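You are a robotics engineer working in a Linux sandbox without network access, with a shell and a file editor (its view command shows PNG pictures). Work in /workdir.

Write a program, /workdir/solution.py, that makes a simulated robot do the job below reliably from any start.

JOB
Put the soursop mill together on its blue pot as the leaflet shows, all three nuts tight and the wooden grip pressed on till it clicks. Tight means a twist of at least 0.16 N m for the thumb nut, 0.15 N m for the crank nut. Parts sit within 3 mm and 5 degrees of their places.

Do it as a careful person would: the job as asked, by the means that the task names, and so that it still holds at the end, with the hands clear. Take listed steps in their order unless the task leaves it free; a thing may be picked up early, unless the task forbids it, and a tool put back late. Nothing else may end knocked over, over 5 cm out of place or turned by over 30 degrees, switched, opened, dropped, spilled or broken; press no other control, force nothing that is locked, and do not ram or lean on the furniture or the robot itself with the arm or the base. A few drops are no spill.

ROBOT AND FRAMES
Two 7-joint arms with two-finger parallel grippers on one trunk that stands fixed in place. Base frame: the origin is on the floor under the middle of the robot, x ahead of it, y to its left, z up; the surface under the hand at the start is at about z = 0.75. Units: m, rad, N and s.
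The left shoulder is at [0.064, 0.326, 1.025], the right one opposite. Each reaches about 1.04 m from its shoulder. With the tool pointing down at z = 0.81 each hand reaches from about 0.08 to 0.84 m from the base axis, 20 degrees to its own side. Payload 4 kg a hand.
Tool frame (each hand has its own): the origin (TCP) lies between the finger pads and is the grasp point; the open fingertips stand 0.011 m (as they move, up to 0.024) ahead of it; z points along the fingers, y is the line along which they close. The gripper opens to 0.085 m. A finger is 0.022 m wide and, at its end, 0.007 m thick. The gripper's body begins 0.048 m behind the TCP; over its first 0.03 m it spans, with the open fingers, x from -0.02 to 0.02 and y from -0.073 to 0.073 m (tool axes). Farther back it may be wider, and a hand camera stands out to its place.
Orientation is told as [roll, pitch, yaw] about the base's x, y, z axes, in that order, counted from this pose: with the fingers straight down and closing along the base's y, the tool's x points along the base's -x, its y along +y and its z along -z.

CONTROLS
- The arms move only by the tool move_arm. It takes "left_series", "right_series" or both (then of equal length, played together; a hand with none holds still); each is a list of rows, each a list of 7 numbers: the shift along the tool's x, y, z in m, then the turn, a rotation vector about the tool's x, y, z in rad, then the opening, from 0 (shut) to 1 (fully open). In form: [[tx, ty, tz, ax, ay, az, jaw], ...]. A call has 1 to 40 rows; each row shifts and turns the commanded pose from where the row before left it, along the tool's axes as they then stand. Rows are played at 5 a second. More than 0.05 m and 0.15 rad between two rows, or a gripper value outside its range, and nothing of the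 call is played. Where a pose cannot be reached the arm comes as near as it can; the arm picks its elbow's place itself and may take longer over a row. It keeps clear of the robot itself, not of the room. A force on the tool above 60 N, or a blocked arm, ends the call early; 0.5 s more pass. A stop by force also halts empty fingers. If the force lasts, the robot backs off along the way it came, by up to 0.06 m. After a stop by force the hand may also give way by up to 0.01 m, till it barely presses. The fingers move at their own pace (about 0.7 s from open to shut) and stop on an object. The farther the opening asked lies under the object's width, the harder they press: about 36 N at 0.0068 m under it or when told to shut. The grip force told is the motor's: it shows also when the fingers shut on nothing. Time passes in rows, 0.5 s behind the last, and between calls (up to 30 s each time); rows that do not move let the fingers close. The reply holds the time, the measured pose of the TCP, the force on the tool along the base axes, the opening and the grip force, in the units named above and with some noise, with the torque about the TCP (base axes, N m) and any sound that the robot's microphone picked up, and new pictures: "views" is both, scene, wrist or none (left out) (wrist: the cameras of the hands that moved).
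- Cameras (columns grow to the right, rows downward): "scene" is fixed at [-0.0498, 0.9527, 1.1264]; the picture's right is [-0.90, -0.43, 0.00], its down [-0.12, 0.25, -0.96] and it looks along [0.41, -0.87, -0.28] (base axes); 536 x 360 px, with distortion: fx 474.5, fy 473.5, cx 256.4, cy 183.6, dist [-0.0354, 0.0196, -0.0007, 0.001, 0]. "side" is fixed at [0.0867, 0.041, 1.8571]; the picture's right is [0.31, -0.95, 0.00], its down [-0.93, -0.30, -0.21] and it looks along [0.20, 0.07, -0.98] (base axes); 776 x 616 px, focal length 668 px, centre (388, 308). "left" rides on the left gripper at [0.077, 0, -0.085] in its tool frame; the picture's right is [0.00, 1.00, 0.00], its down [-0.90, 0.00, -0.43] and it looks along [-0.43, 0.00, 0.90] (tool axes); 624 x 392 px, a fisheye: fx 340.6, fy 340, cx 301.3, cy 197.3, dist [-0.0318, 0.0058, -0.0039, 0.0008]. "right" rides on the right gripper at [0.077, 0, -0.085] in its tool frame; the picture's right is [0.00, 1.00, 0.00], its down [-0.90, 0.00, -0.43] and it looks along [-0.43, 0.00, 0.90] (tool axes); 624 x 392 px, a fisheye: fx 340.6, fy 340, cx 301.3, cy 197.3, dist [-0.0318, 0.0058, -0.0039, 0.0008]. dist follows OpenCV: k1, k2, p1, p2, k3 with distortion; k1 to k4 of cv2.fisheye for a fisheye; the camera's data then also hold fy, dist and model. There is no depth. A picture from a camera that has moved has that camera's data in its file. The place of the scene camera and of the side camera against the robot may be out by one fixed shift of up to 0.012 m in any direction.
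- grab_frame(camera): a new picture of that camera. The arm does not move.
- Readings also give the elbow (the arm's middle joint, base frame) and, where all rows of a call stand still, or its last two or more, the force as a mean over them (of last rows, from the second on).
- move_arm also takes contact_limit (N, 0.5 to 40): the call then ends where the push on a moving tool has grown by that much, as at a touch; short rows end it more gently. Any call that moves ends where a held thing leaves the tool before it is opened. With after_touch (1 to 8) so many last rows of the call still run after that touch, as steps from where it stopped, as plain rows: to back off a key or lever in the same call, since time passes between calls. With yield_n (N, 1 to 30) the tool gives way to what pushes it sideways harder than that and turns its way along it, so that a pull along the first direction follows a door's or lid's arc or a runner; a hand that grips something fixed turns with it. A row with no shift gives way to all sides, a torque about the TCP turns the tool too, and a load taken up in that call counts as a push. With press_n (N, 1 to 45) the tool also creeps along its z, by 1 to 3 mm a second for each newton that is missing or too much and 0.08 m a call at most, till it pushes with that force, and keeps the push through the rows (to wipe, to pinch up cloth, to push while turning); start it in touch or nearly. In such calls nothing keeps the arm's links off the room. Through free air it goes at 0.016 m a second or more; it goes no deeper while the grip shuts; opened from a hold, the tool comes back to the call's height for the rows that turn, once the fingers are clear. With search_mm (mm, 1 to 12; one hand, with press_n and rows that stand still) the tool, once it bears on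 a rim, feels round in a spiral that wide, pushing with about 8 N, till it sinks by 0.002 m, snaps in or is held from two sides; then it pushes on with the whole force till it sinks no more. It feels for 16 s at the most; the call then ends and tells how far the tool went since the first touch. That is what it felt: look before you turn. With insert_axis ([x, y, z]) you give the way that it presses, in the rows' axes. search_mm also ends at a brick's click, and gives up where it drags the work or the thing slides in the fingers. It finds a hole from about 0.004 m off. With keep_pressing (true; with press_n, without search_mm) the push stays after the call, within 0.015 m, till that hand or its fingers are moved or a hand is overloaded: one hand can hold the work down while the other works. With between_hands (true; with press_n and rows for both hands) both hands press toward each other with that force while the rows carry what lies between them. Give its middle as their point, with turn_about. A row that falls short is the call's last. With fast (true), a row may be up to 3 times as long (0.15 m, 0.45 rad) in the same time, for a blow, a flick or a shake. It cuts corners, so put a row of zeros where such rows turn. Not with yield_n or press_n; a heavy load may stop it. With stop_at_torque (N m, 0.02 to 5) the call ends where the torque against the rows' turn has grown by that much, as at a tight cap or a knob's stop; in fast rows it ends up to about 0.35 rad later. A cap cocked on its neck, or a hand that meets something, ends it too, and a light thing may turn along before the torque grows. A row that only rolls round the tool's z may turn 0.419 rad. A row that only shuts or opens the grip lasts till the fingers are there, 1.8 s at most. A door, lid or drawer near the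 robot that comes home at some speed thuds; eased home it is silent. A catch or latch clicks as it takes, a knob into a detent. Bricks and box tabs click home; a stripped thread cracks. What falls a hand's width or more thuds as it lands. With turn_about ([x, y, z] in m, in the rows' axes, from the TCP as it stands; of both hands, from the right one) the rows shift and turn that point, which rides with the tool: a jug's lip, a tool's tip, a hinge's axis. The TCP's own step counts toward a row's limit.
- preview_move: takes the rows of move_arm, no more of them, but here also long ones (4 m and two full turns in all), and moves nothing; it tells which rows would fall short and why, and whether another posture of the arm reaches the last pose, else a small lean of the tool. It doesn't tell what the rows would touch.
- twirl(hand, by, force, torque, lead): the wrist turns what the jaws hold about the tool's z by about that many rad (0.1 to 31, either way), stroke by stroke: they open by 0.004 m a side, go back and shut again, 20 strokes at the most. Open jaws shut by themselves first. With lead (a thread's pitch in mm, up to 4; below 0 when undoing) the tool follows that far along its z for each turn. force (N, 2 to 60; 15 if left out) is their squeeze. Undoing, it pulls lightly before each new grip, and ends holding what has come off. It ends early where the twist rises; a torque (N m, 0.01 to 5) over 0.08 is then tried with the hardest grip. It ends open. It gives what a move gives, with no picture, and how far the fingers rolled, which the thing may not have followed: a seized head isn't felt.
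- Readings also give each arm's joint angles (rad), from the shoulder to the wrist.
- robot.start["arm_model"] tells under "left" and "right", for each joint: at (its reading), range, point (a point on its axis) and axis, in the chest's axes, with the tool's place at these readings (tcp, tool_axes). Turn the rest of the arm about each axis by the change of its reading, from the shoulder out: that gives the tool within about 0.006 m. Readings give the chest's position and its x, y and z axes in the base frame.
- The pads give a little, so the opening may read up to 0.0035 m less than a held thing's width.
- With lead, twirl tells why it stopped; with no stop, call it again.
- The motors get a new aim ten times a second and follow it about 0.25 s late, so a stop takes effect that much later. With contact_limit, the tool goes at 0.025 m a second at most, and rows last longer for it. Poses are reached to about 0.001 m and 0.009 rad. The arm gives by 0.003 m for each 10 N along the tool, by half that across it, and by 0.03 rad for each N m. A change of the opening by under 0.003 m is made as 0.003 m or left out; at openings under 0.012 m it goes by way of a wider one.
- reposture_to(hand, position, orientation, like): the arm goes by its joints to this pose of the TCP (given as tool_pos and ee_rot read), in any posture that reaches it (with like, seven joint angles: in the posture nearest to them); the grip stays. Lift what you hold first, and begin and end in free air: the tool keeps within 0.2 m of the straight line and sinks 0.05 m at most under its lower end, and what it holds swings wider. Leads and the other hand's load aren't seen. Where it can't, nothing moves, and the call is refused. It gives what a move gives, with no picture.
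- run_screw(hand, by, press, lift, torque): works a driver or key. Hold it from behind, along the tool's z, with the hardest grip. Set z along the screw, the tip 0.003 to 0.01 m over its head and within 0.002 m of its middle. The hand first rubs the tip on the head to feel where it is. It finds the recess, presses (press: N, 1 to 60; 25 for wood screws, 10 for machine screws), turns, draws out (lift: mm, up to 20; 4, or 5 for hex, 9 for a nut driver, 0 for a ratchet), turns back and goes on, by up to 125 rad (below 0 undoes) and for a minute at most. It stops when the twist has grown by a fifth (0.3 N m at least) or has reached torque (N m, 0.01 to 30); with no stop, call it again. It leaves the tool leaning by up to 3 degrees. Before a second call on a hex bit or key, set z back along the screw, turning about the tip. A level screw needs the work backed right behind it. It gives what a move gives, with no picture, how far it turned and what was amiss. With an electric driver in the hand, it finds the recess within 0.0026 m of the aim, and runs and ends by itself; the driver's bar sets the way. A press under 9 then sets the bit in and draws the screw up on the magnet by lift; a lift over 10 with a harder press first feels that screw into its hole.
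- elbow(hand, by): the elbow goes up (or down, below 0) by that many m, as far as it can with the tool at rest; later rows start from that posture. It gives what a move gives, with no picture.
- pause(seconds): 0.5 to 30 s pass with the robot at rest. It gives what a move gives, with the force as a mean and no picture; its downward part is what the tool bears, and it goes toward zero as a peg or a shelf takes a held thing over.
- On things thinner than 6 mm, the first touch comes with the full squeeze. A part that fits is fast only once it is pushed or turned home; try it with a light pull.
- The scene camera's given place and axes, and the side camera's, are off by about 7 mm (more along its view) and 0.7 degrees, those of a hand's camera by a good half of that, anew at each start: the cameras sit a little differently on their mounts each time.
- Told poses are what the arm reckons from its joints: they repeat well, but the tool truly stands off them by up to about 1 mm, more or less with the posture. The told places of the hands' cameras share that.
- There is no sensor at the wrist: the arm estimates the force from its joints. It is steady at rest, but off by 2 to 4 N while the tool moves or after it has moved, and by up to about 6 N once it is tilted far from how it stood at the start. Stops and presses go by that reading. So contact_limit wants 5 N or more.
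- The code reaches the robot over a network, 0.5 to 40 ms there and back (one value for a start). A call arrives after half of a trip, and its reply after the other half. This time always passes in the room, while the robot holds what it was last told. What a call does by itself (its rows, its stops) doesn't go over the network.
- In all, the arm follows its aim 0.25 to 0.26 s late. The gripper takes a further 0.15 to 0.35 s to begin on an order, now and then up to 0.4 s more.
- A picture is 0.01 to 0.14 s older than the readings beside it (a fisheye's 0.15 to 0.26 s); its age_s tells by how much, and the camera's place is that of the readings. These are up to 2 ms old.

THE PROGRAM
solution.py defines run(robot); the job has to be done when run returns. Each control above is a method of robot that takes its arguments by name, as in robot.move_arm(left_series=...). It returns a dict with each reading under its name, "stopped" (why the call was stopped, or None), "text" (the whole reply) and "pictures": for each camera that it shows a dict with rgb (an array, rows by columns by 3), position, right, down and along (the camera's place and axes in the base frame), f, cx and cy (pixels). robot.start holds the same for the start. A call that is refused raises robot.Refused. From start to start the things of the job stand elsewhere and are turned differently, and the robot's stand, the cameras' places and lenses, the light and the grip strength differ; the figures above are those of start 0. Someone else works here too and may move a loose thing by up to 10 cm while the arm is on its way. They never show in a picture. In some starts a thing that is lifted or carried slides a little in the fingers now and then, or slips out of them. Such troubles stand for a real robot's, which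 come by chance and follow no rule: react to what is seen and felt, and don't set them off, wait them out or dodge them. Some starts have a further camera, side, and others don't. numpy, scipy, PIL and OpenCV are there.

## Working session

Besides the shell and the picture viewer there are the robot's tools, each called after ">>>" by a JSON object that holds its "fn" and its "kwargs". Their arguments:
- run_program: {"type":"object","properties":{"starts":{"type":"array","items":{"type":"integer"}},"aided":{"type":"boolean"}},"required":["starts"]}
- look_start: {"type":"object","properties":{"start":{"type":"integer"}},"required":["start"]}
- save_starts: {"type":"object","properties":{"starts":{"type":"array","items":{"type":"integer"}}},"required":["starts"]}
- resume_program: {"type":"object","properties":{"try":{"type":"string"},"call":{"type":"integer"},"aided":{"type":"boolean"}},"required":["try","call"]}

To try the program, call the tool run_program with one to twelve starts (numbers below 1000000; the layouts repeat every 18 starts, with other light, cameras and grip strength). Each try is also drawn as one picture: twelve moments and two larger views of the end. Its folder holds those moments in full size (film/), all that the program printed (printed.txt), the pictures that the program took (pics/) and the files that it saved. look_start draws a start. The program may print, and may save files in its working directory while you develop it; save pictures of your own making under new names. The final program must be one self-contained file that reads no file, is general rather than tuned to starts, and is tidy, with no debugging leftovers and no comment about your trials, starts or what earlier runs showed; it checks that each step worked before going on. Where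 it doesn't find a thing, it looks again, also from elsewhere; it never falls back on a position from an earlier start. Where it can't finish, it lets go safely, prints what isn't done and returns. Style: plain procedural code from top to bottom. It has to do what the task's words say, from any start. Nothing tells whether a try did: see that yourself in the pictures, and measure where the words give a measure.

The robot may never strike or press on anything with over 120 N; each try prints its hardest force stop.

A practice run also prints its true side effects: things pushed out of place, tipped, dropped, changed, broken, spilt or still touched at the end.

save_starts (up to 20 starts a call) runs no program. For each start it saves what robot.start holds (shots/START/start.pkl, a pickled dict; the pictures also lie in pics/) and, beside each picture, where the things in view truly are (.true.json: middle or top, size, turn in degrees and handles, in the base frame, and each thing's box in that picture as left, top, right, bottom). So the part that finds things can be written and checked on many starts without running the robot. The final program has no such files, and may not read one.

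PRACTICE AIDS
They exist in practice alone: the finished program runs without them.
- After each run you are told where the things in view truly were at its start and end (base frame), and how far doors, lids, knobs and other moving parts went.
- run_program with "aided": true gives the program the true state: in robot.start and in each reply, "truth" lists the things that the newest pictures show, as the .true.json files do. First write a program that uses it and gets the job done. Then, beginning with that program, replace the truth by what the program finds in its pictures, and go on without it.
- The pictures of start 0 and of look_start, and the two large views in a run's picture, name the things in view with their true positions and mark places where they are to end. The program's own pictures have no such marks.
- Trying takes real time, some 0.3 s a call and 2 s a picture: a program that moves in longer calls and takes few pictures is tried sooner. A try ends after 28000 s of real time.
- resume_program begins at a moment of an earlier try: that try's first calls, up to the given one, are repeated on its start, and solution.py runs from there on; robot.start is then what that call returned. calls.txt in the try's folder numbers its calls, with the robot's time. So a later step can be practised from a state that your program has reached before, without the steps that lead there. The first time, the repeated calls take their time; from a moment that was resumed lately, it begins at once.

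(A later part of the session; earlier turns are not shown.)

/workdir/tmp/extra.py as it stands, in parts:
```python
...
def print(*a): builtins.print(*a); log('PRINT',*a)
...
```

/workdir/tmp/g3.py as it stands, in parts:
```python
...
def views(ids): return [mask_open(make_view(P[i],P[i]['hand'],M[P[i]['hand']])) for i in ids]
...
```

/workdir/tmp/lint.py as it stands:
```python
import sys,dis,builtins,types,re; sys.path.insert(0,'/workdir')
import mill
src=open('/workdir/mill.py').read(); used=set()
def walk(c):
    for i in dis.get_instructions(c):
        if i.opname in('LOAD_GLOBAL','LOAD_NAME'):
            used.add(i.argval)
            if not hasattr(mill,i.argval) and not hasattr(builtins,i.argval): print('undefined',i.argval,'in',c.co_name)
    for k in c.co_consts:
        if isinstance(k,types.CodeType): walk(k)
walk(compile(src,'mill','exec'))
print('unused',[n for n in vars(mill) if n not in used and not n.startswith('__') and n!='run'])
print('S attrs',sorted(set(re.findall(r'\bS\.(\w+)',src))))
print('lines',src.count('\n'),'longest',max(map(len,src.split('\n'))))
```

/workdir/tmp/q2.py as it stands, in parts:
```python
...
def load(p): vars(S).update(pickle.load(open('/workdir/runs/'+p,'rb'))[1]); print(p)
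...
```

```bash
cd /workdir && ls -d runs/03[0-4]*; for r in runs/031* runs/034_start66 runs/034_start67; do echo == $r; grep -v -E "fit |recognise|onseat|inhand|CHECKPOINT|stock|take|lower|move_arm|REFUSED" $r/log.txt | sed -e "s/the twist at the wrist rose to the torque asked for/TQ/g" | cut -c1-190 | tail -32; done
```

```text
runs/030_start57
runs/031_start45
runs/031_start49
runs/032_start49
runs/033_start49
runs/034_start58
runs/034_start59
runs/034_start60
runs/034_start61
runs/034_start62
runs/034_start63
runs/034_start64
runs/034_start65
runs/034_start66
runs/034_start67
== runs/031_start45
[197 533s] twirl {'hand': 'left', 'lead': 1.0, 'by': 0.6, 'torque': 0.28, 'force': 40} | TQ | fingers rolled: 0.035 / strokes: 2 / stopped: TQ
[200 548s] STATE {'by': 0.6, 'torque': 0.28, 'force': 40} rolled 2 total 2164 the twist at the wrist rose to hop 38 nut-hop 0 z880 [0.872, 0.888] tilt 0
[201 548s] twirl {'hand': 'left', 'lead': 1.0, 'by': 0.6, 'torque': 0.4, 'force': 40} |  | fingers rolled: 0.593 / strokes: 2
[204 564s] STATE {'by': 0.6, 'torque': 0.4, 'force': 40} rolled 34 total 2198  hop 29 nut-hop 0 z880 [0.872, 0.888] tilt 0
[204 564s] Traceback (most recent call last):
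  File "solution.py", line 1869, in run
    try: _run(Proxy(robot))
         ~~~~^^^^^^^^^^^^^^
  File "solution.py", line 1773, in run
    while lacking and any(attempt(advance, lacking[0]) for _ in range(8)):
                      ~~~^^^^^^^^^^^^^^^^^^^^^^^^^^^^^^^^^^^^^^^^^^^^^^^^
  File "solution.py", line 1773, in <genexpr>
    while lacking and any(attempt(advance, lacking[0]) for _ in range(8)):
                          ~~~~~~~^^^^^^^^^^^^^^^^^^^^^
  File "solution.py", line 1761, in attempt
    return step(*arguments)
  File "solution.py", line 1879, in advance
    def advance(name): return _adv(name) if name in ('hopper','first thumb nut') else True
                              ~~~~^^^^^^
  File "solution.py", line 1834, in g
    try: r=f(*a,**k)
           ~^^^^^^^^
  File "solution.py", line 1717, in advance
    tighten(hand, name, seat)
    ~~~~~~~^^^^^^^^^^^^^^^^^^
  File "solution.py", line 1669, in tighten
    screw_down(hand, name, seat)
    ~~~~~~~~~~^^^^^^^^^^^^^^^^^^
  File "solution.py", line 1899, in screw_down
    raise Done()
<run_path>.Done

== runs/031_start49
[197 520s] twirl {'hand': 'left', 'lead': 1.0, 'by': 0.6, 'torque': 0.28, 'force': 40} | TQ | fingers rolled: 0.035 / strokes: 2 / stopped: TQ
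[200 541s] STATE {'by': 0.6, 'torque': 0.28, 'force': 40} rolled 2 total 2140 the twist at the wrist rose to hop -120 nut-hop 186 z880 [0.872, 0.888] tilt 0
[201 541s] twirl {'hand': 'left', 'lead': 1.0, 'by': 0.6, 'torque': 0.4, 'force': 40} |  | fingers rolled: 0.593 / strokes: 1
[204 558s] STATE {'by': 0.6, 'torque': 0.4, 'force': 40} rolled 34 total 2174  hop -141 nut-hop 187 z880 [0.872, 0.888] tilt 0
[204 558s] Traceback (most recent call last):
  File "solution.py", line 1869, in run
    try: _run(Proxy(robot))
         ~~~~^^^^^^^^^^^^^^
  File "solution.py", line 1773, in run
    while lacking and any(attempt(advance, lacking[0]) for _ in range(8)):
                      ~~~^^^^^^^^^^^^^^^^^^^^^^^^^^^^^^^^^^^^^^^^^^^^^^^^
  File "solution.py", line 1773, in <genexpr>
    while lacking and any(attempt(advance, lacking[0]) for _ in range(8)):
                          ~~~~~~~^^^^^^^^^^^^^^^^^^^^^
  File "solution.py", line 1761, in attempt
    return step(*arguments)
  File "solution.py", line 1879, in advance
    def advance(name): return _adv(name) if name in ('hopper','first thumb nut') else True
                              ~~~~^^^^^^
  File "solution.py", line 1834, in g
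    try: r=f(*a,**k)
           ~^^^^^^^^
  File "solution.py", line 1717, in advance
    tighten(hand, name, seat)
    ~~~~~~~^^^^^^^^^^^^^^^^^^
  File "solution.py", line 1669, in tighten
    screw_down(hand, name, seat)
    ~~~~~~~~~~^^^^^^^^^^^^^^^^^^
  File "solution.py", line 1899, in screw_down
    raise Done()
<run_path>.Done

== runs/034_start66
[326 532s] twirl {'hand': 'left', 'lead': 1.0, 'by': 15, 'torque': 0.1} |  | fingers rolled: 14.992 / strokes: 6
[329 597s] twirl {'hand': 'left', 'lead': 1.0, 'by': 15, 'torque': 0.1} |  | fingers rolled: 14.486 / strokes: 6
[332 662s] twirl {'hand': 'left', 'lead': 1.0, 'by': 15, 'torque': 0.1} | TQ | fingers rolled: 7.854 / strokes: 5 / stopped: TQ
[335 715s] twirl {'hand': 'left', 'lead': 1.0, 'by': 1.0, 'force': 40, 'torque': 0.28} |  | fingers rolled: 0.995 / strokes: 2
[338 734s] twirl {'hand': 'left', 'lead': 1.0, 'by': 1.0, 'force': 40, 'torque': 0.28} |  | fingers rolled: 0.995 / strokes: 1
[341 743s] twirl {'hand': 'left', 'lead': 1.0, 'by': 1.0, 'force': 40, 'torque': 0.28} | TQ | fingers rolled: 0.035 / strokes: 2 / stopped: TQ
[357 797s] FIND MILL
[415 881s] twirl {'hand': 'left', 'lead': 1.0, 'by': 15, 'torque': 0.1} |  | fingers rolled: 14.992 / strokes: 6
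[418 945s] twirl {'hand': 'left', 'lead': 1.0, 'by': 15, 'torque': 0.1} |  | fingers rolled: 14.992 / strokes: 6
[421 1009s] twirl {'hand': 'left', 'lead': 1.0, 'by': 15, 'torque': 0.1} | TQ | fingers rolled: 7.418 / strokes: 5 / stopped: TQ
[424 1063s] twirl {'hand': 'left', 'lead': 1.0, 'by': 1.0, 'force': 40, 'torque': 0.28} | TQ | fingers rolled: 0.175 / strokes: 2 / stopped: TQ
[440 1099s] Traceback (most recent call last):
  File "solution.py", line 1869, in run
    try: _run(Proxy(robot))
         ~~~~^^^^^^^^^^^^^^
  File "solution.py", line 1773, in run
    while lacking and any(attempt(advance, lacking[0]) for _ in range(8)):
                      ~~~^^^^^^^^^^^^^^^^^^^^^^^^^^^^^^^^^^^^^^^^^^^^^^^^
  File "solution.py", line 1773, in <genexpr>
    while lacking and any(attempt(advance, lacking[0]) for _ in range(8)):
                          ~~~~~~~^^^^^^^^^^^^^^^^^^^^^
  File "solution.py", line 1761, in attempt
    return step(*arguments)
  File "solution.py", line 1951, in advance
    if name=='crank': raise Done()
                      ^^^^^^^^^^^^
<run_path>.Done

== runs/034_start67
[363 603s] twirl {'hand': 'left', 'lead': 1.0, 'by': 15, 'torque': 0.1} |  | fingers rolled: 14.992 / strokes: 6
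[366 668s] twirl {'hand': 'left', 'lead': 1.0, 'by': 15, 'torque': 0.1} |  | fingers rolled: 14.486 / strokes: 6
[369 731s] twirl {'hand': 'left', 'lead': 1.0, 'by': 15, 'torque': 0.1} | TQ | fingers rolled: 7.697 / strokes: 5 / stopped: TQ
[372 785s] twirl {'hand': 'left', 'lead': 1.0, 'by': 1.0, 'force': 40, 'torque': 0.28} |  | fingers rolled: 0.995 / strokes: 1
[375 795s] twirl {'hand': 'left', 'lead': 1.0, 'by': 1.0, 'force': 40, 'torque': 0.28} | TQ | fingers rolled: 0.192 / strokes: 2 / stopped: TQ
[432 906s] twirl {'hand': 'left', 'lead': 1.0, 'by': 15, 'torque': 0.1} |  | fingers rolled: 14.992 / strokes: 6
[435 970s] twirl {'hand': 'left', 'lead': 1.0, 'by': 15, 'torque': 0.1} |  | fingers rolled: 14.661 / strokes: 6
[438 1034s] twirl {'hand': 'left', 'lead': 1.0, 'by': 15, 'torque': 0.1} | TQ | fingers rolled: 8.308 / strokes: 5 / stopped: TQ
[441 1088s] twirl {'hand': 'left', 'lead': 1.0, 'by': 1.0, 'force': 40, 'torque': 0.28} |  | fingers rolled: 0.995 / strokes: 2
[444 1106s] twirl {'hand': 'left', 'lead': 1.0, 'by': 1.0, 'force': 40, 'torque': 0.28} | TQ | fingers rolled: 0.035 / strokes: 2 / stopped: TQ
[460 1152s] Traceback (most recent call last):
  File "solution.py", line 1869, in run
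    try: _run(Proxy(robot))
         ~~~~^^^^^^^^^^^^^^
  File "solution.py", line 1773, in run
    while lacking and any(attempt(advance, lacking[0]) for _ in range(8)):
                      ~~~^^^^^^^^^^^^^^^^^^^^^^^^^^^^^^^^^^^^^^^^^^^^^^^^
  File "solution.py", line 1773, in <genexpr>
    while lacking and any(attempt(advance, lacking[0]) for _ in range(8)):
                          ~~~~~~~^^^^^^^^^^^^^^^^^^^^^
  File "solution.py", line 1761, in attempt
    return step(*arguments)
  File "solution.py", line 1951, in advance
    if name=='crank': raise Done()
                      ^^^^^^^^^^^^
<run_path>.Done
```

```bash
cd /workdir && ls runs/031_start45; grep -h STATE runs/031_start45/log.txt runs/031_start49/log.txt | cut -c1-170; python3 tmp/tn.py 034_start6 | cut -c1-120;  python3 - <<'E'
import pickle
f=open('/workdir/runs/031_start45/views.pkl','rb'); L=[]
while 1:
    try: r=pickle.load(f)
    except EOFError: break
    t={x['name']:x for x in r['truth'] or []}
    n=[x for x in r['truth'] or [] if x['name']=='thumb nut' and x['centre'][2]>0.85]
    if n and 'mill hopper' in t: print(r['id'][1],n[0]['yaw'],t['mill hopper']['yaw'],n[0]['centre'], n[0].keys() if r['id'][1]>200 else '')
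E
```

```text
calls.txt
cp_109_hopper.pkl
cp_119_first_thumb_nut.pkl
cp_66_hopper.pkl
cp_end.pkl
film.png
fits.pkl
log.txt
printed.txt
solution.py
trace.txt
views.pkl
[156 267s] STATE start hop 65 nut-hop 0 z886 [0.878, 0.894] tilt 0
[160 274s] STATE {'by': 0.3, 'torque': 0.1} rolled 17 total 17  hop 65 nut-hop 344 z886 [0.878, 0.894] tilt 0
[164 282s] STATE {'by': 1.2, 'torque': 0.1} rolled 69 total 86  hop 65 nut-hop 275 z886 [0.878, 0.894] tilt 0
[168 334s] STATE {'by': 12, 'torque': 0.1} rolled 688 total 774  hop 64 nut-hop 308 z884 [0.876, 0.892] tilt 0
[172 394s] STATE {'by': 12, 'torque': 0.1} rolled 688 total 1462  hop 64 nut-hop 342 z882 [0.874, 0.89] tilt 0
[176 441s] STATE {'by': 9, 'torque': 0.1} rolled 516 total 1978  hop 63 nut-hop 187 z880 [0.872, 0.888] tilt 0
[180 460s] STATE {'by': 2.5, 'torque': 0.1} rolled 143 total 2121  hop 63 nut-hop 44 z880 [0.872, 0.888] tilt 0
[184 474s] STATE {'by': 2.5, 'torque': 0.1} rolled 21 total 2142 the twist at the wrist rose to hop 63 nut-hop 9 z880 [0.872, 0.888] tilt 0
[188 496s] STATE {'by': 0.6, 'torque': 0.15, 'force': 40} rolled 2 total 2144 the twist at the wrist rose to hop 63 nut-hop 1 z880 [0.872, 0.888] tilt 0
[192 518s] STATE {'by': 0.6, 'torque': 0.2, 'force': 40} rolled 16 total 2160 the twist at the wrist rose to hop 59 nut-hop 0 z880 [0.872, 0.888] tilt 0
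[196 533s] STATE {'by': 0.6, 'torque': 0.28, 'force': 40} rolled 2 total 2162 the twist at the wrist rose to hop 50 nut-hop 0 z880 [0.872, 0.888] tilt 0
[200 548s] STATE {'by': 0.6, 'torque': 0.28, 'force': 40} rolled 2 total 2164 the twist at the wrist rose to hop 38 nut-hop 0 z880 [0.872, 0.888] tilt 0
[204 564s] STATE {'by': 0.6, 'torque': 0.4, 'force': 40} rolled 34 total 2198  hop 29 nut-hop 0 z880 [0.872, 0.888] tilt 0
[156 262s] STATE start hop -103 nut-hop 186 z886 [0.878, 0.894] tilt 0
[160 268s] STATE {'by': 0.3, 'torque': 0.1} rolled 17 total 17  hop -103 nut-hop 169 z886 [0.878, 0.894] tilt 0
[164 277s] STATE {'by': 1.2, 'torque': 0.1} rolled 69 total 86  hop -103 nut-hop 100 z886 [0.878, 0.894] tilt 0
[168 329s] STATE {'by': 12, 'torque': 0.1} rolled 688 total 774  hop -104 nut-hop 133 z884 [0.876, 0.892] tilt 0
[172 389s] STATE {'by': 12, 'torque': 0.1} rolled 688 total 1462  hop -104 nut-hop 164 z882 [0.874, 0.89] tilt 0
[176 436s] STATE {'by': 9, 'torque': 0.1} rolled 516 total 1978  hop -104 nut-hop 7 z880 [0.872, 0.888] tilt 0
[180 454s] STATE {'by': 2.5, 'torque': 0.1} rolled 143 total 2121  hop -103 nut-hop 222 z880 [0.872, 0.888] tilt 0
[184 469s] STATE {'by': 2.5, 'torque': 0.1} rolled 12 total 2133 the twist at the wrist rose to hop -104 nut-hop 203 z880 [0.872, 0.888] tilt 0
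[188 491s] STATE {'by': 0.6, 'torque': 0.15, 'force': 40} rolled 2 total 2135 the twist at the wrist rose to hop -105 nut-hop 197 z880 [0.872, 0.888] tilt 0
[192 506s] STATE {'by': 0.6, 'torque': 0.2, 'force': 40} rolled 1 total 2136 the twist at the wrist rose to hop -105 nut-hop 187 z880 [0.872, 0.888] tilt 0
[196 520s] STATE {'by': 0.6, 'torque': 0.28, 'force': 40} rolled 2 total 2138 the twist at the wrist rose to hop -113 nut-hop 186 z880 [0.872, 0.888] tilt 0
[200 541s] STATE {'by': 0.6, 'torque': 0.28, 'force': 40} rolled 2 total 2140 the twist at the wrist rose to hop -120 nut-hop 186 z880 [0.872, 0.888] tilt 0
[204 558s] STATE {'by': 0.6, 'torque': 0.4, 'force': 40} rolled 34 total 2174  hop -141 nut-hop 187 z880 [0.872, 0.888] tilt 0
152 65.0 65.0 [0.416, 0.122, 0.911] 
156 65.0 65.0 [0.416, 0.123, 0.886] 
160 49.0 65.0 [0.416, 0.122, 0.886] 
164 -20.0 65.0 [0.416, 0.122, 0.886] 
168 12.0 64.0 [0.417, 0.122, 0.884] 
172 46.0 64.0 [0.419, 0.123, 0.882] 
176 -110.0 63.0 [0.419, 0.123, 0.88] 
180 107.0 63.0 [0.419, 0.123, 0.88] 
184 72.0 63.0 [0.419, 0.123, 0.88] 
188 64.0 63.0 [0.42, 0.122, 0.88] 
192 59.0 59.0 [0.422, 0.121, 0.88] 
196 50.0 50.0 [0.425, 0.119, 0.88] 
200 38.0 38.0 [0.427, 0.116, 0.88] 
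204 29.0 29.0 [0.426, 0.119, 0.88] dict_keys(['name', 'centre', 'size', 'yaw', 'tilt', 'foot_top_z'])Traceback (most recent call last):
  File "/workdir/tmp/tn.py", line 14, in <module>
    V=[(r['id'][1],r['truth']) for r in stream(run+'/views.pkl')]
                                        ~~~~~~^^^^^^^^^^^^^^^^^^
  File "/workdir/tmp/tn.py", line 3, in stream
    with open(f,'rb') as h:
         ~~~~^^^^^^^^
FileNotFoundError: [Errno 2] No such file or directory: '/workdir/runs/034_start60/views.pkl'
```

```bash
cd /workdir && grep -n "TIGHT" src/*.py && cat build.py && wc -l src/*.py
```

```text
src/j_steps.py:3:SNUG, TIGHT_ENOUGH, TIGHT = 0.1, 0.2, 0.28  # twists in N m
src/j_steps.py:299:    lowest, twist, stops = height - (S.places[name][2, 3] - seat[2, 3]) - 0.0005, TIGHT, 0
src/j_steps.py:312:            twist = max(twist - 0.04, TIGHT_ENOUGH)
import glob,sys
def text(): return ''.join(open(f).read() for f in sorted(glob.glob('/workdir/src/*.py'))).rstrip()+'\n'
if __name__=='__main__':
    open('/workdir/mill.py','w').write(text())
    if len(sys.argv)>1: open('/workdir/solution.py','w').write(text()+(open(sys.argv[1]).read() if sys.argv[1]!='final' else ''))
   96 src/a_head.py
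  100 src/b_shape.py
   70 src/c_parts.py
   69 src/d_vision.py
   62 src/e_fit.py
  374 src/f_arm.py
   96 src/g_look.py
  346 src/h_find.py
  255 src/i_grasp.py
  449 src/j_steps.py
 1917 total
```

```bash
cd /workdir && cat src/j_steps.py
```

```text
# ---------------------------------------------------------------- the steps of the leaflet

SNUG, TIGHT_ENOUGH, TIGHT = 0.1, 0.2, 0.28  # twists in N m
FASTENED = ("first thumb nut", "second thumb nut", "crank nut", "grip")
THREAD = 0.0055  # how far over its seat a nut comes to rest on the start of its thread


def handy_direction():
    """The way for the bar, the rotor and the crank to point in which the hands reach them best."""
    return azimuth(S.places["pot"][:3, 3] - shoulder("left")) + np.radians(110)


def seat_of(name):
    """The pose at which the part is to sit, going by what is known of the mill."""
    _, parent, offset = SEATS[name]
    yaw = handy_direction() if name in ("hopper", "rotor") else azimuth(S.places[parent][:3, 0])
    return pose(apply(S.places[parent], np.array(offset) * MM), UP * (yaw - 0.09 * (name == "hopper")))


def hand_for(name):
    """The hand on whose side the part is laid out, unless its seat is too far for that one."""
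    hand, seat = SEATS[name][0], seat_of(name)[:3, 3]
    own, others = (np.hypot(*(seat - shoulder(h))[:2]) for h in (hand, other(hand)))
    return other(hand) if "thumb nut" in name and own > max(others, 0.66) else hand


def ways_to_sit(name, seat):
    """(cost, pose)s: the seat, turned in each way that comes to the same. The crank is to point the handy way."""
    count = 2 if name in ("hopper", "rotor", "bar", "crank") else 24
    ways = [spun(seat, angle) for angle in np.arange(count) * 2 * np.pi / count]
    return [(0.0, T) for T in ways if name != "crank" or T[:3, 0] @ heading(handy_direction()) > 0]


def rise_for(name, seat):
    """How high over its seat the part is clear of the mill."""
    points = obstacles(name)
    beneath = np.linalg.norm(points[:, :2] - seat[:2, 3], axis=1) < max(PARTS[name].radius + 0.02, 0.085 * (seat[2, 3] < 0.86))
    return points[beneath, 2].max() - seat[2, 3] + 0.019


def screens(*left_out):
    return [(PARTS[name], S.places[name]) for name in S.mounted if name not in left_out]


def move_mill(change):
    for name in ["pot"] + S.mounted:
        S.places[name] = change @ S.places[name]


def follow_mill(views):
    """Measure where the mill stands now; returns whether the views show it near its known place."""
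    base, sight = ("hopper", "hopper") if S.mounted else ("pot", "rim")
    T = fit(sight, S.places[base], views, [0.005, 0.005, 0.0002, 0.001, 0.001, 0.01], (12, 10, 8, 6, 5, 4, 3, 2, 1.5, 1),
            screens(base))
    if match(sight, T, views, screens(base)) < 0.22:
        return False
    move_mill(T @ inv(S.places[base]))
    if S.mounted:
        base, sight = ("bar", "bar") if "bar" in S.mounted else ("hopper", "ears")
        T = best_spin(sight, S.places[base], views, screens(base))
        if match(sight, T, views, screens(base), 2.5) < 0.3:
            T = best_spin(sight, S.places[base], views, screens(base), 88)
        T = fit(sight, T, views, [0.0002] * 5 + [0.03], screens=screens(base))
        change = turned(np.eye(4), UP * turn_of(T @ inv(S.places[base]))[2], S.places["hopper"][:3, 3])
        move_mill(change)
    return True


def clear_pot(hand):
    """Take off a hopper that lies askew on the pot and hides it."""
    S.mounted.clear()
    locate(hand, "hopper")
    rearrange(hand, "hopper")


def find_mill(hand):
    """Look for the mill from high above, after it has been moved."""
    base = "hopper" if S.mounted else "pot"
    old = S.places[base]
    views = look_at(hand, old[:3, 3], [(yaw, 0.3) for yaw in (2.2, np.pi, 4.1)], 0.36)
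    if not views:
        raise Trouble("the mill cannot be seen")
    starts = [T for x in (-0.08, 0, 0.08) for y in (-0.08, 0, 0.08)
              for T in best_shifted(PARTS[base], [shifted(spun(old, a), [x, y, 0]) for a in np.radians(range(-40, 41, 8))],
                                    views, 0.006, 0.042, [0], 1)]
    T = max((fit(base, T, views, [0.01, 0.01, 1e-4, 1e-4, 1e-4, 0.1], (6, 4, 3, 2, 1.5, 1)) for T in starts),
            key=lambda T: match(base, T, views))
    if match(base, T, views) < 0.2:
        if not S.mounted and ("hopper" not in S.places or over_pot(middle_of("hopper"))):
            clear_pot(hand)
        raise Trouble("the mill was not found")
    move_mill(T @ inv(old))


def view_seat(hand, name):
    """Views from three sides of where the part is to sit."""
    for again in range(3):
        point = seat_of(name)[:3, 3]
        views = circle(hand, np.r_[point[:2], max(point[2], 0.845)], 0.2 if point[2] < 0.87 else 0.16)
        if len(views) > 1 and follow_mill(views) and np.linalg.norm(seat_of(name)[:3, 3] - point) < 0.015:
            return views
        find_mill(hand)
    raise Trouble(f"the seat of the {name} was not made out")


def measure_seat(name, views):
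    """Fit the very thing that the part is to go onto; returns the seat."""
    if name == "rotor":
        S.places["sieve"] = fit("sieve", S.places["sieve"], views, [0.002, 0.002, 0.0003, 0.002, 0.002, 0.001],
                                screens=screens("sieve"))
    if name == "crank":
        S.places["rotor"] = fit("rotor", best_spin("rotor", S.places["rotor"], views, screens("rotor"), 88), views,
                                [0.001, 0.001, 0.0003, 0.01, 0.01, 0.05], screens=screens("rotor"))
    if name in ("spring", "bush", "bar", "crank"):
        S.places["rotor"] = fit("shaft", S.places["rotor"], views, [0.001, 0.001, 0.0003, 0.02, 0.02, 0.01],
                                (6, 4, 3, 2, 1.5, 1, 1), screens("rotor"), about=UP * 0.015)
    if name == "bar":
        S.places["hopper"] = fit("ears", S.places["hopper"], views, [0.001, 0.001, 0.0003, 0.001, 0.001, 0.02], screens=screens())
    if name in ("crank nut", "grip"):
        crank = fit("crank", best_spin("crank", S.places["crank"], views, screens("crank"), 180), views,
                    [0.001, 0.001, 0.001, 0.02, 0.05, 0.05], (6, 4, 3, 2, 1.5, 1, 1), screens("crank"), about=(0, 0, 0))
        if match("crank", crank, views, screens("crank")) < 0.22:
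            raise Trouble("the crank was not made out")
        S.places["crank"] = crank
        S.places["rotor"] = spun(S.places["rotor"], wrap(azimuth(crank[:3, 0]) - azimuth(S.places["rotor"][:3, 0]), np.pi))
    if "thumb nut" in name:
        return fit("stud", seat_of(name), views, [0.0015, 0.0015, 0.0002, 0.001, 0.001, 0.001], (8, 6, 4, 3, 2, 1.5, 1, 1))
    return seat_of(name)


def seen_on_seat(name, seat, views):
    """(match, pose) of the part on its seat or, if it has to be driven home, a little over that."""
    slack, hiding = [0.002, 0.002, 0.002, 0.04, 0.08 if name == "crank" else 0.04, 0.03], screens(name)
    starts = [shifted(seat, UP * up) for up in ((0, 0.005, 0.01) if name in FASTENED else (0,))]
    if name in ("hopper", "rotor", "crank", "crank nut"):
        starts = [best_spin(name, T, views, hiding, {"crank": 180, "crank nut": 30}.get(name, 90)) for T in starts]
    found = [fit(name, T, views, slack, (8, 6, 4, 3, 2, 1.5, 1, 1), hiding, about=(0, 0, 0)) for T in starts]
    return max(((match(name, T, views, hiding), T) for T in found), key=lambda x: x[0])


def thread_on(hand, start, goal, allowed_short, lever=None):
    """Lower the held part from start to the goal. Where it catches, lift it a little and try beside that spot."""
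    glide(hand, carrying(hand, start), 0.02)
    short = lower(hand, goal, 0.002 if gap(start, goal) > 0.04 else 0.0012)
    for count in range(1, 16):
        if short < allowed_short:
            return
        aside = heading(2.4 * count) * (0.5 + 0.12 * count) * MM
        twist = UP * (count % 3 - 1) * (count > 3) * 0.0008 / lever if lever else UP * 0
        share = min((short + 0.004) / (start[2, 3] - goal[2, 3]), 1.0)
        over, under = (turned(shifted(T, aside), twist, T[:3, 3])
                       for T in (shifted(goal, share * (start[:3, 3] - goal[:3, 3])), goal))
        move(hand, shifted(S.aim[hand], UP * 0.004))
        glide(hand, carrying(hand, over))
        short = lower(hand, under)
    if short >= allowed_short:
        raise Trouble(f"the {S.held[hand].name} does not go down onto its seat")


def bring(hand, name, seat):
    """Fetch the part and lower it as far as it goes by its own weight."""
    S.mounted = [part for part in S.mounted if part != name]
    rise, ways = rise_for(name, seat), ways_to_sit(name, seat)
    fetch(hand, name, ways, rise + 0.002)
    load = S.held[hand]
    goal = best_goal(hand, name, load.pose, load.width, ways, rise)
    if goal is None:
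        raise Trouble(f"the {name} cannot be brought over its seat")
    go(hand, carrying(hand, shifted(goal, UP * rise)))
    view = look(hand)
    if not inspect(hand, view):
        raise Trouble(f"the {name} has slid in the fingers")
    base, sight = ("hopper", "hopper") if S.mounted else ("pot", "rim")
    if match(sight, S.places[base], [without(view, [(name, view.tool @ load.pose)])], screens(base), 2.5) < 0.2:
        raise Trouble("the mill has been moved")
    start = shifted(goal, UP * {"hopper": 0.03, "sieve": 0.02, "rotor": 0.017, "grip": 0.022}.get(name, 0.014))
    if name in ("spring", "bush", "bar", "crank"):
        start = pose(apply(S.places["rotor"], UP * 0.105), goal[:3, :3])
    if name == "bar":
        midway = pose(apply(S.places["rotor"], UP * 0.077), goal[:3, :3])
        thread_on(hand, start, midway, 0.001)
        start = shifted(goal, UP * 0.0195)
    allowed_short = {"spring": 0.008, "bush": 0.008, "grip": 0.0175}.get(name, 0.003 + THREAD * ("nut" in name))
    thread_on(hand, start, goal, allowed_short, {"bar": STUD, "crank": 0.01}.get(name))
    S.places[name] = tool(hand) @ load.pose if name in FASTENED else goal
    S.mounted.append(name)


def straddle(hand, tips, width, yaws=np.pi + np.radians([0, 45, -45, 90, -90])):
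    """Set the open fingers upright round a thing of this width, with their tips down to a point."""
    prepare(hand, width + 0.014)
    for yaw in yaws:
        goal = down_at(tips + UP * reach_of_tips(width), yaw)
        high = posture(hand, shifted(goal, UP * 0.04))
        if high and follow(hand, high[1], goal) is not None:
            go(hand, shifted(goal, UP * 0.04))
            if move(hand, goal, 0.004, contact_limit=8) and gap(tool(hand), goal) > 0.002:
                raise Trouble(f"the {hand} fingers met something on the mill")
            return
    raise Trouble(f"the {hand} hand cannot reach over the mill")


def askew():
    """The turn that lays the crank along the bar."""
    return wrap(azimuth(S.places["bar"][:3, 0]) - azimuth(S.places["crank"][:3, 0]), np.pi)


def turn_crank(width, height):
    """Lead the crank round by its pin or its grip, which has this width at this height, till it lies along the bar.

    Once the crank is fast, this also sets the rotor upright in its play.
    """
    crank, angle = S.places["crank"], askew()
    park("right")
    straddle("left", apply(crank, [PIN, 0, height]), width, azimuth(crank[:3, 0]) + np.array([np.pi, 0]))
    set_opening("left", 0)
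    start, goal = S.aim["left"], turned(crank, UP * angle, crank[:3, 3])
    poses = [turned(start, UP * a, crank[:3, 3]) for a in np.linspace(0, angle, 4 + int(abs(angle) / 0.06))[1:]]
    if "crank nut" in S.fast:
        goal = pose([*S.places["hopper"][:2, 3], crank[2, 3]], UP * azimuth(goal[:3, 0]))
        poses += between(poses[-1], goal @ inv(crank) @ start, 5)
    play("left", poses)
    for name in {"rotor", "crank", "crank nut", "grip"} & set(S.mounted):
        S.places[name] = goal @ inv(crank) @ S.places[name]
    let_go("left")


def on_paddles():
    """Poses of the open hand, leaning outwards, at which one fingertip stands on a paddle of the rotor."""
    for radius, angle, lean, side in product((0.034, 0.038), np.radians([40, 50, 60, 70, 220, 230, 240, 250]),
                                             np.radians([25, 28, 31]), (1, -1)):
        height = 0.0036 + 0.0218 * (angle % np.pi + 0.011 / radius) / np.radians(108.7)
        tip = spun(spun(levelled(S.places["rotor"]), angle) @ pose([radius, 0, height], (0, lean, 0)), side * np.pi / 2) @ DOWN
        yield tip @ pose([0, -side * (OPEN / 2 + 0.0035), -reach_of_tips(OPEN)])


def on_bar(nut):
    """Poses of the shut hand, leaning outwards, at which its tips stand on the half of the bar away from the nut."""
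    bar = spun(levelled(S.places["bar"]), np.pi * (apply(inv(S.places["bar"]), nut)[0] > 0))
    for way, lean, turn in product(np.radians([0, 45, -45, 85, -85]), np.radians([16, 26]), np.radians([180, 120, 240])):
        tips = spun(bar @ pose([0.048, 0, 0.007]), way) @ pose([-0.004, 0, 0], (0, lean, 0))
        yield backed(spun(tips, turn) @ DOWN, reach_of_tips(0))


def plan_hold(name):
    """(hand, pose, opening) by which one hand can bear on what the nut would take along, and leave the other arm room."""
    nut = apply(S.places[name], UP * 0.005)
    borne, holds, width = ("rotor", [*on_paddles()], OPEN) if name == "crank nut" else ("bar", [*on_bar(nut)], 0.0)
    turning = down_at(nut + UP * reach_of_tips(GRASPS[name][0].width))
    swept = np.vstack([apply(spun(turning, a), hand_points(0.044, 4).reshape(-1, 3)) for a in np.radians(range(0, 360, 10))])
    points = np.r_[obstacles(borne, "rotor"), apply(S.places["rotor"], PARTS["shaft"].cloud)]
    turners, options = {hand: posture(other(hand), turning) for hand in HANDS}, []
    for T in holds:
        room = min(distance_to_hand(T, width, swept), *(clearance(backed(T, by), width, points) for by in (0, 0.02, 0.04)))
        for hand in HANDS if room > 0.002 else ():
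            before = turners[hand] and posture(hand, backed(T, 0.08))
            apart = before and cKDTree(links(hand, before[1])).query(links(other(hand), turners[hand][1]))[0].min()
            if before and apart > 0.1 and follow(hand, before[1], T) is not None:
                cost = 0.003 * before[0] + 0.002 * (hand == "left") - min(room, 0.008) - 0.2 * min(apart, 0.18)
                options.append((cost, hand, T))
    if not options:
        raise Trouble(f"the {borne} cannot be held")
    return *min(options, key=lambda option: option[0])[1:], width


def bear_down(hand, T, width):
    """Press the fingertips on what lies under them at this pose, so that it cannot turn."""
    prepare(hand, width)
    go(hand, backed(T, 0.08))
    glide(hand, backed(T, 0.03), 0.015)
    if move(hand, shifted(backed(T, 0.004), UP * 0.003), 0.004, contact_limit=8) and gap(tool(hand), T) > 0.011:
        raise Trouble(f"the {hand} fingers met something on the mill")
    rest()
    free = reading(hand, "wrist_force")[2]
    move(hand, shifted(T, -UP * 0.007), 0.001, contact_limit=6)
    for _ in range(9):
        rest()
        if reading(hand, "wrist_force")[2] - free > 11:
            return
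        move(hand, shifted(S.aim[hand], -UP * 0.002), 0.001)
        if tool(hand)[2, 3] < T[2, 3] - 0.012:
            break
    raise Trouble(f"the {hand} fingers found no hold on the mill")


def lift_off(hand):
    """Take the fingertips off what they bear on, and out of the mill."""
    move(hand, shifted(tool(hand), UP * 0.004), 0.002)
    move(hand, backed(S.aim[hand], 0.08), 0.015)
    rest()


def screw_down(hand, name, seat):
    """Run the nut between the fingers down its thread, and tighten it till it has twice stood the full twist.

    Where the fingers slip round the nut at that twist, a little less is asked of them.
    """
    height = tool(hand)[2, 3]
    lowest, twist, stops = height - (S.places[name][2, 3] - seat[2, 3]) - 0.0005, TIGHT, 0
    for _ in range(14):
        stroke = dict(by=1.0, force=60, torque=twist) if stops else dict(by=15, torque=SNUG)
        reply = note(S.robot.twirl(hand=hand, lead=1.0, **stroke))
        lose_aim(hand)
        S.opening[hand], stopped = width_of(hand), reply["stopped"] or ""
        if "nothing" in stopped:
            S.mounted.remove(name)
            del S.places[name]
            raise Trouble(f"the fingers lost the {name}")
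        height = max(height - reply["fingers rolled"] / (2 * np.pi) * MM, lowest)
        glide(hand, down_at([*tool(hand)[:2, 3], height], azimuth(-tool(hand)[:3, 0])))
        if stops and not stopped:
            twist = max(twist - 0.04, TIGHT_ENOUGH)
        stops = stops + 1 if "torque asked for" in stopped else int(bool(stopped))
        if stops == 3:
            return S.fast.append(name)
    raise Trouble(f"the {name} does not come tight")


def tighten(hand, name, seat):
    """Tighten a nut that is held on its thread, or stands on it. One hand turns it, the other holds against that."""
    holder, T, width = plan_hold(name)
    turner, load = other(holder), S.held[hand]
    ready = load and hand == turner and np.linalg.norm(load.pose[:2, 3]) < 0.0015 and tilt(load.pose) > np.pi - 0.04
    S.held[hand] = None
    if load and not ready:
        let_go(hand)
    if not ready:
        park(turner)
    bear_down(holder, T, width)
    if not ready:
        straddle(turner, apply(S.places[name], UP * 0.005), GRASPS[name][0].width)
    screw_down(turner, name, seat)
    let_go(turner)
    park(turner)
    lift_off(holder)


def press_grip(hand, seat):
    """Press the grip onto its pin, harder and harder until it clicks: in the fingers if it is held, else with their tips."""
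    if S.held[hand]:
        goal, limits = carrying(hand, shifted(seat, -UP * 0.012)), (15, 25)
    else:
        park(hand)
        hand, limits = other(hand), (20, 30, 40)
        straddle(hand, apply(S.places["grip"], UP * 0.048), 0)
        set_opening(hand, 0)
        goal = shifted(S.aim[hand], -UP * (S.places["grip"][2, 3] - seat[2, 3] + 0.04))
    S.held[hand] = None
    for limit in limits:
        if not S.clicked:
            move(hand, goal, 0.002, contact_limit=limit)
    if S.clicked or limit == 40:
        S.fast.append("grip")
    let_go(hand)


def advance(name):
    """Look at the part's seat and do what is still lacking there; returns whether nothing was."""
    hand = hand_for(name)
    views = view_seat(hand, name)
    seat = measure_seat(name, views)
    score, T = seen_on_seat(name, seat, views)
    S.before = score if S.before is None else S.before
    aside, above = np.linalg.norm(T[:2, 3] - seat[:2, 3]), T[2, 3] - seat[2, 3]
    there = score > max(0.25, S.before + 0.1) and aside < 0.003 and tilt(T) < np.radians(12 if name == "crank" else 7)
    if there:
        S.mounted += [name] * (name not in S.mounted)
        level = name in ("hopper", "sieve", "bar")
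        S.places[name] = pose([*T[:2, 3], seat[2, 3]], UP * azimuth(T[:3, 0])) if level else T
        if -0.004 < above < 0.0025 and (name in S.fast or name not in FASTENED):
            return True
    S.clicked = False
    if name == "hopper" and S.mounted:
        clear_pot(hand)
        return False
    if name == "crank nut" and abs(askew()) > np.radians(10):
        turn_crank(0.008, 0.018)
        return False
    if not (there and name in FASTENED):
        bring(hand, name, seat)
    if "nut" in name:
        tighten(hand, name, seat)
    elif name == "grip":
        press_grip(hand, seat)
    else:
        let_go(hand)
    return False


def line_up(again):
    """Lay the crank along the bar, as in the leaflet; returns whether it was seen to lie so after that."""
    S.places["grip"] = measure_seat("grip", view_seat("left", "grip"))
    aside = np.linalg.norm((S.places["crank"] - S.places["hopper"])[:2, 3])
    if again and abs(askew()) < np.radians(3) and aside < 0.0015 + 0.0005 * again:
        return True
    turn_crank(GRASPS["grip"][0].width, 0.025)
    return False


def withdraw():
    """Bring both hands into free air, and set down what they still hold."""
    for hand in HANDS[::-1]:
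        rest()
        lose_aim(hand)
        load = S.held[hand]
        if load:
            move(hand, shifted(S.aim[hand], UP * np.clip(0.94 - (tool(hand) @ load.pose)[2, 3], 0, 0.12)), 0.01)
            set_down(hand, free_places(load.name, [hand], levelled(tool(hand) @ load.pose)))
        elif not way_is_clear(hand, [tool(hand)]):
            set_opening(hand, width_of(hand) + 0.01)
            move(hand, backed(S.aim[hand], 0.06), 0.01)
            rest()
            lose_aim(hand)


def lay_down(hand):
    """Lower what the hand still holds onto whatever is beneath it, and let go."""
    move(hand, shifted(S.aim[hand], UP * (TABLE - tool(hand)[2, 3])), 0.004, contact_limit=6)
    let_go(hand)


def attempt(step, *arguments):
    """Do a step, after leaving behind what went wrong in the last; None if it goes wrong itself."""
    try:
        if S.troubled:
            withdraw()
        S.troubled = False
        return step(*arguments)
    except Trouble as trouble:
        print(f"Trouble: {trouble}.")
        S.troubled = True


def run(robot):
    begin(robot)
    lacking = list(SEATS)
    if any(attempt(look_round) for _ in range(2)):
        for name in ("grip", "spring"):
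            any(attempt(stand_up, name) for _ in range(4))
        while lacking and any(attempt(advance, lacking[0]) for _ in range(8)):
            lacking, S.before = lacking[1:], None
    if not lacking and not any(attempt(line_up, again) for again in range(5)):
        lacking.append("crank along the bar")
    for hand in HANDS:
        attempt(park, hand)
        if S.held[hand]:
            S.troubled = False
            attempt(lay_down, hand)
    print(f"Not done: {', '.join(lacking)}." if lacking else "The mill is together.")
```

```bash
cd /workdir && sed -i 's/^SNUG, TIGHT_ENOUGH, TIGHT = 0.1, 0.2, 0.28 /SNUG, TIGHT_ENOUGH, TIGHT = 0.1, 0.2, 0.32 /' src/j_steps.py && python3 build.py final && python3 tmp/lint.py; python3 -c "import ast;ast.parse(open('solution.py').read())" && grep -n "TIGHT" solution.py | head -3; grep -n "open(\|pickle\|truth\|import " solution.py | head -20; wc solution.py; rm -rf tmp/src_043; cp -r src tmp/src_043
```

```text
unused []
S attrs ['aim', 'arms', 'before', 'chance', 'clicked', 'fast', 'held', 'mount', 'mounted', 'now', 'opening', 'places', 'resting', 'robot', 'samples', 'searches', 'table', 'troubled', 'wall', 'wrong']
lines 1917 longest 140
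1471:SNUG, TIGHT_ENOUGH, TIGHT = 0.1, 0.2, 0.32  # twists in N m
1767:    lowest, twist, stops = height - (S.places[name][2, 3] - seat[2, 3]) - 0.0005, TIGHT, 0
1780:            twist = max(twist - 0.04, TIGHT_ENOUGH)
6:from itertools import product
7:from types import SimpleNamespace
9:import cv2
10:import numpy as np
11:from scipy import ndimage
12:from scipy.spatial import cKDTree
13:from scipy.spatial.transform import Rotation
 1917 12364 92772 solution.py
```

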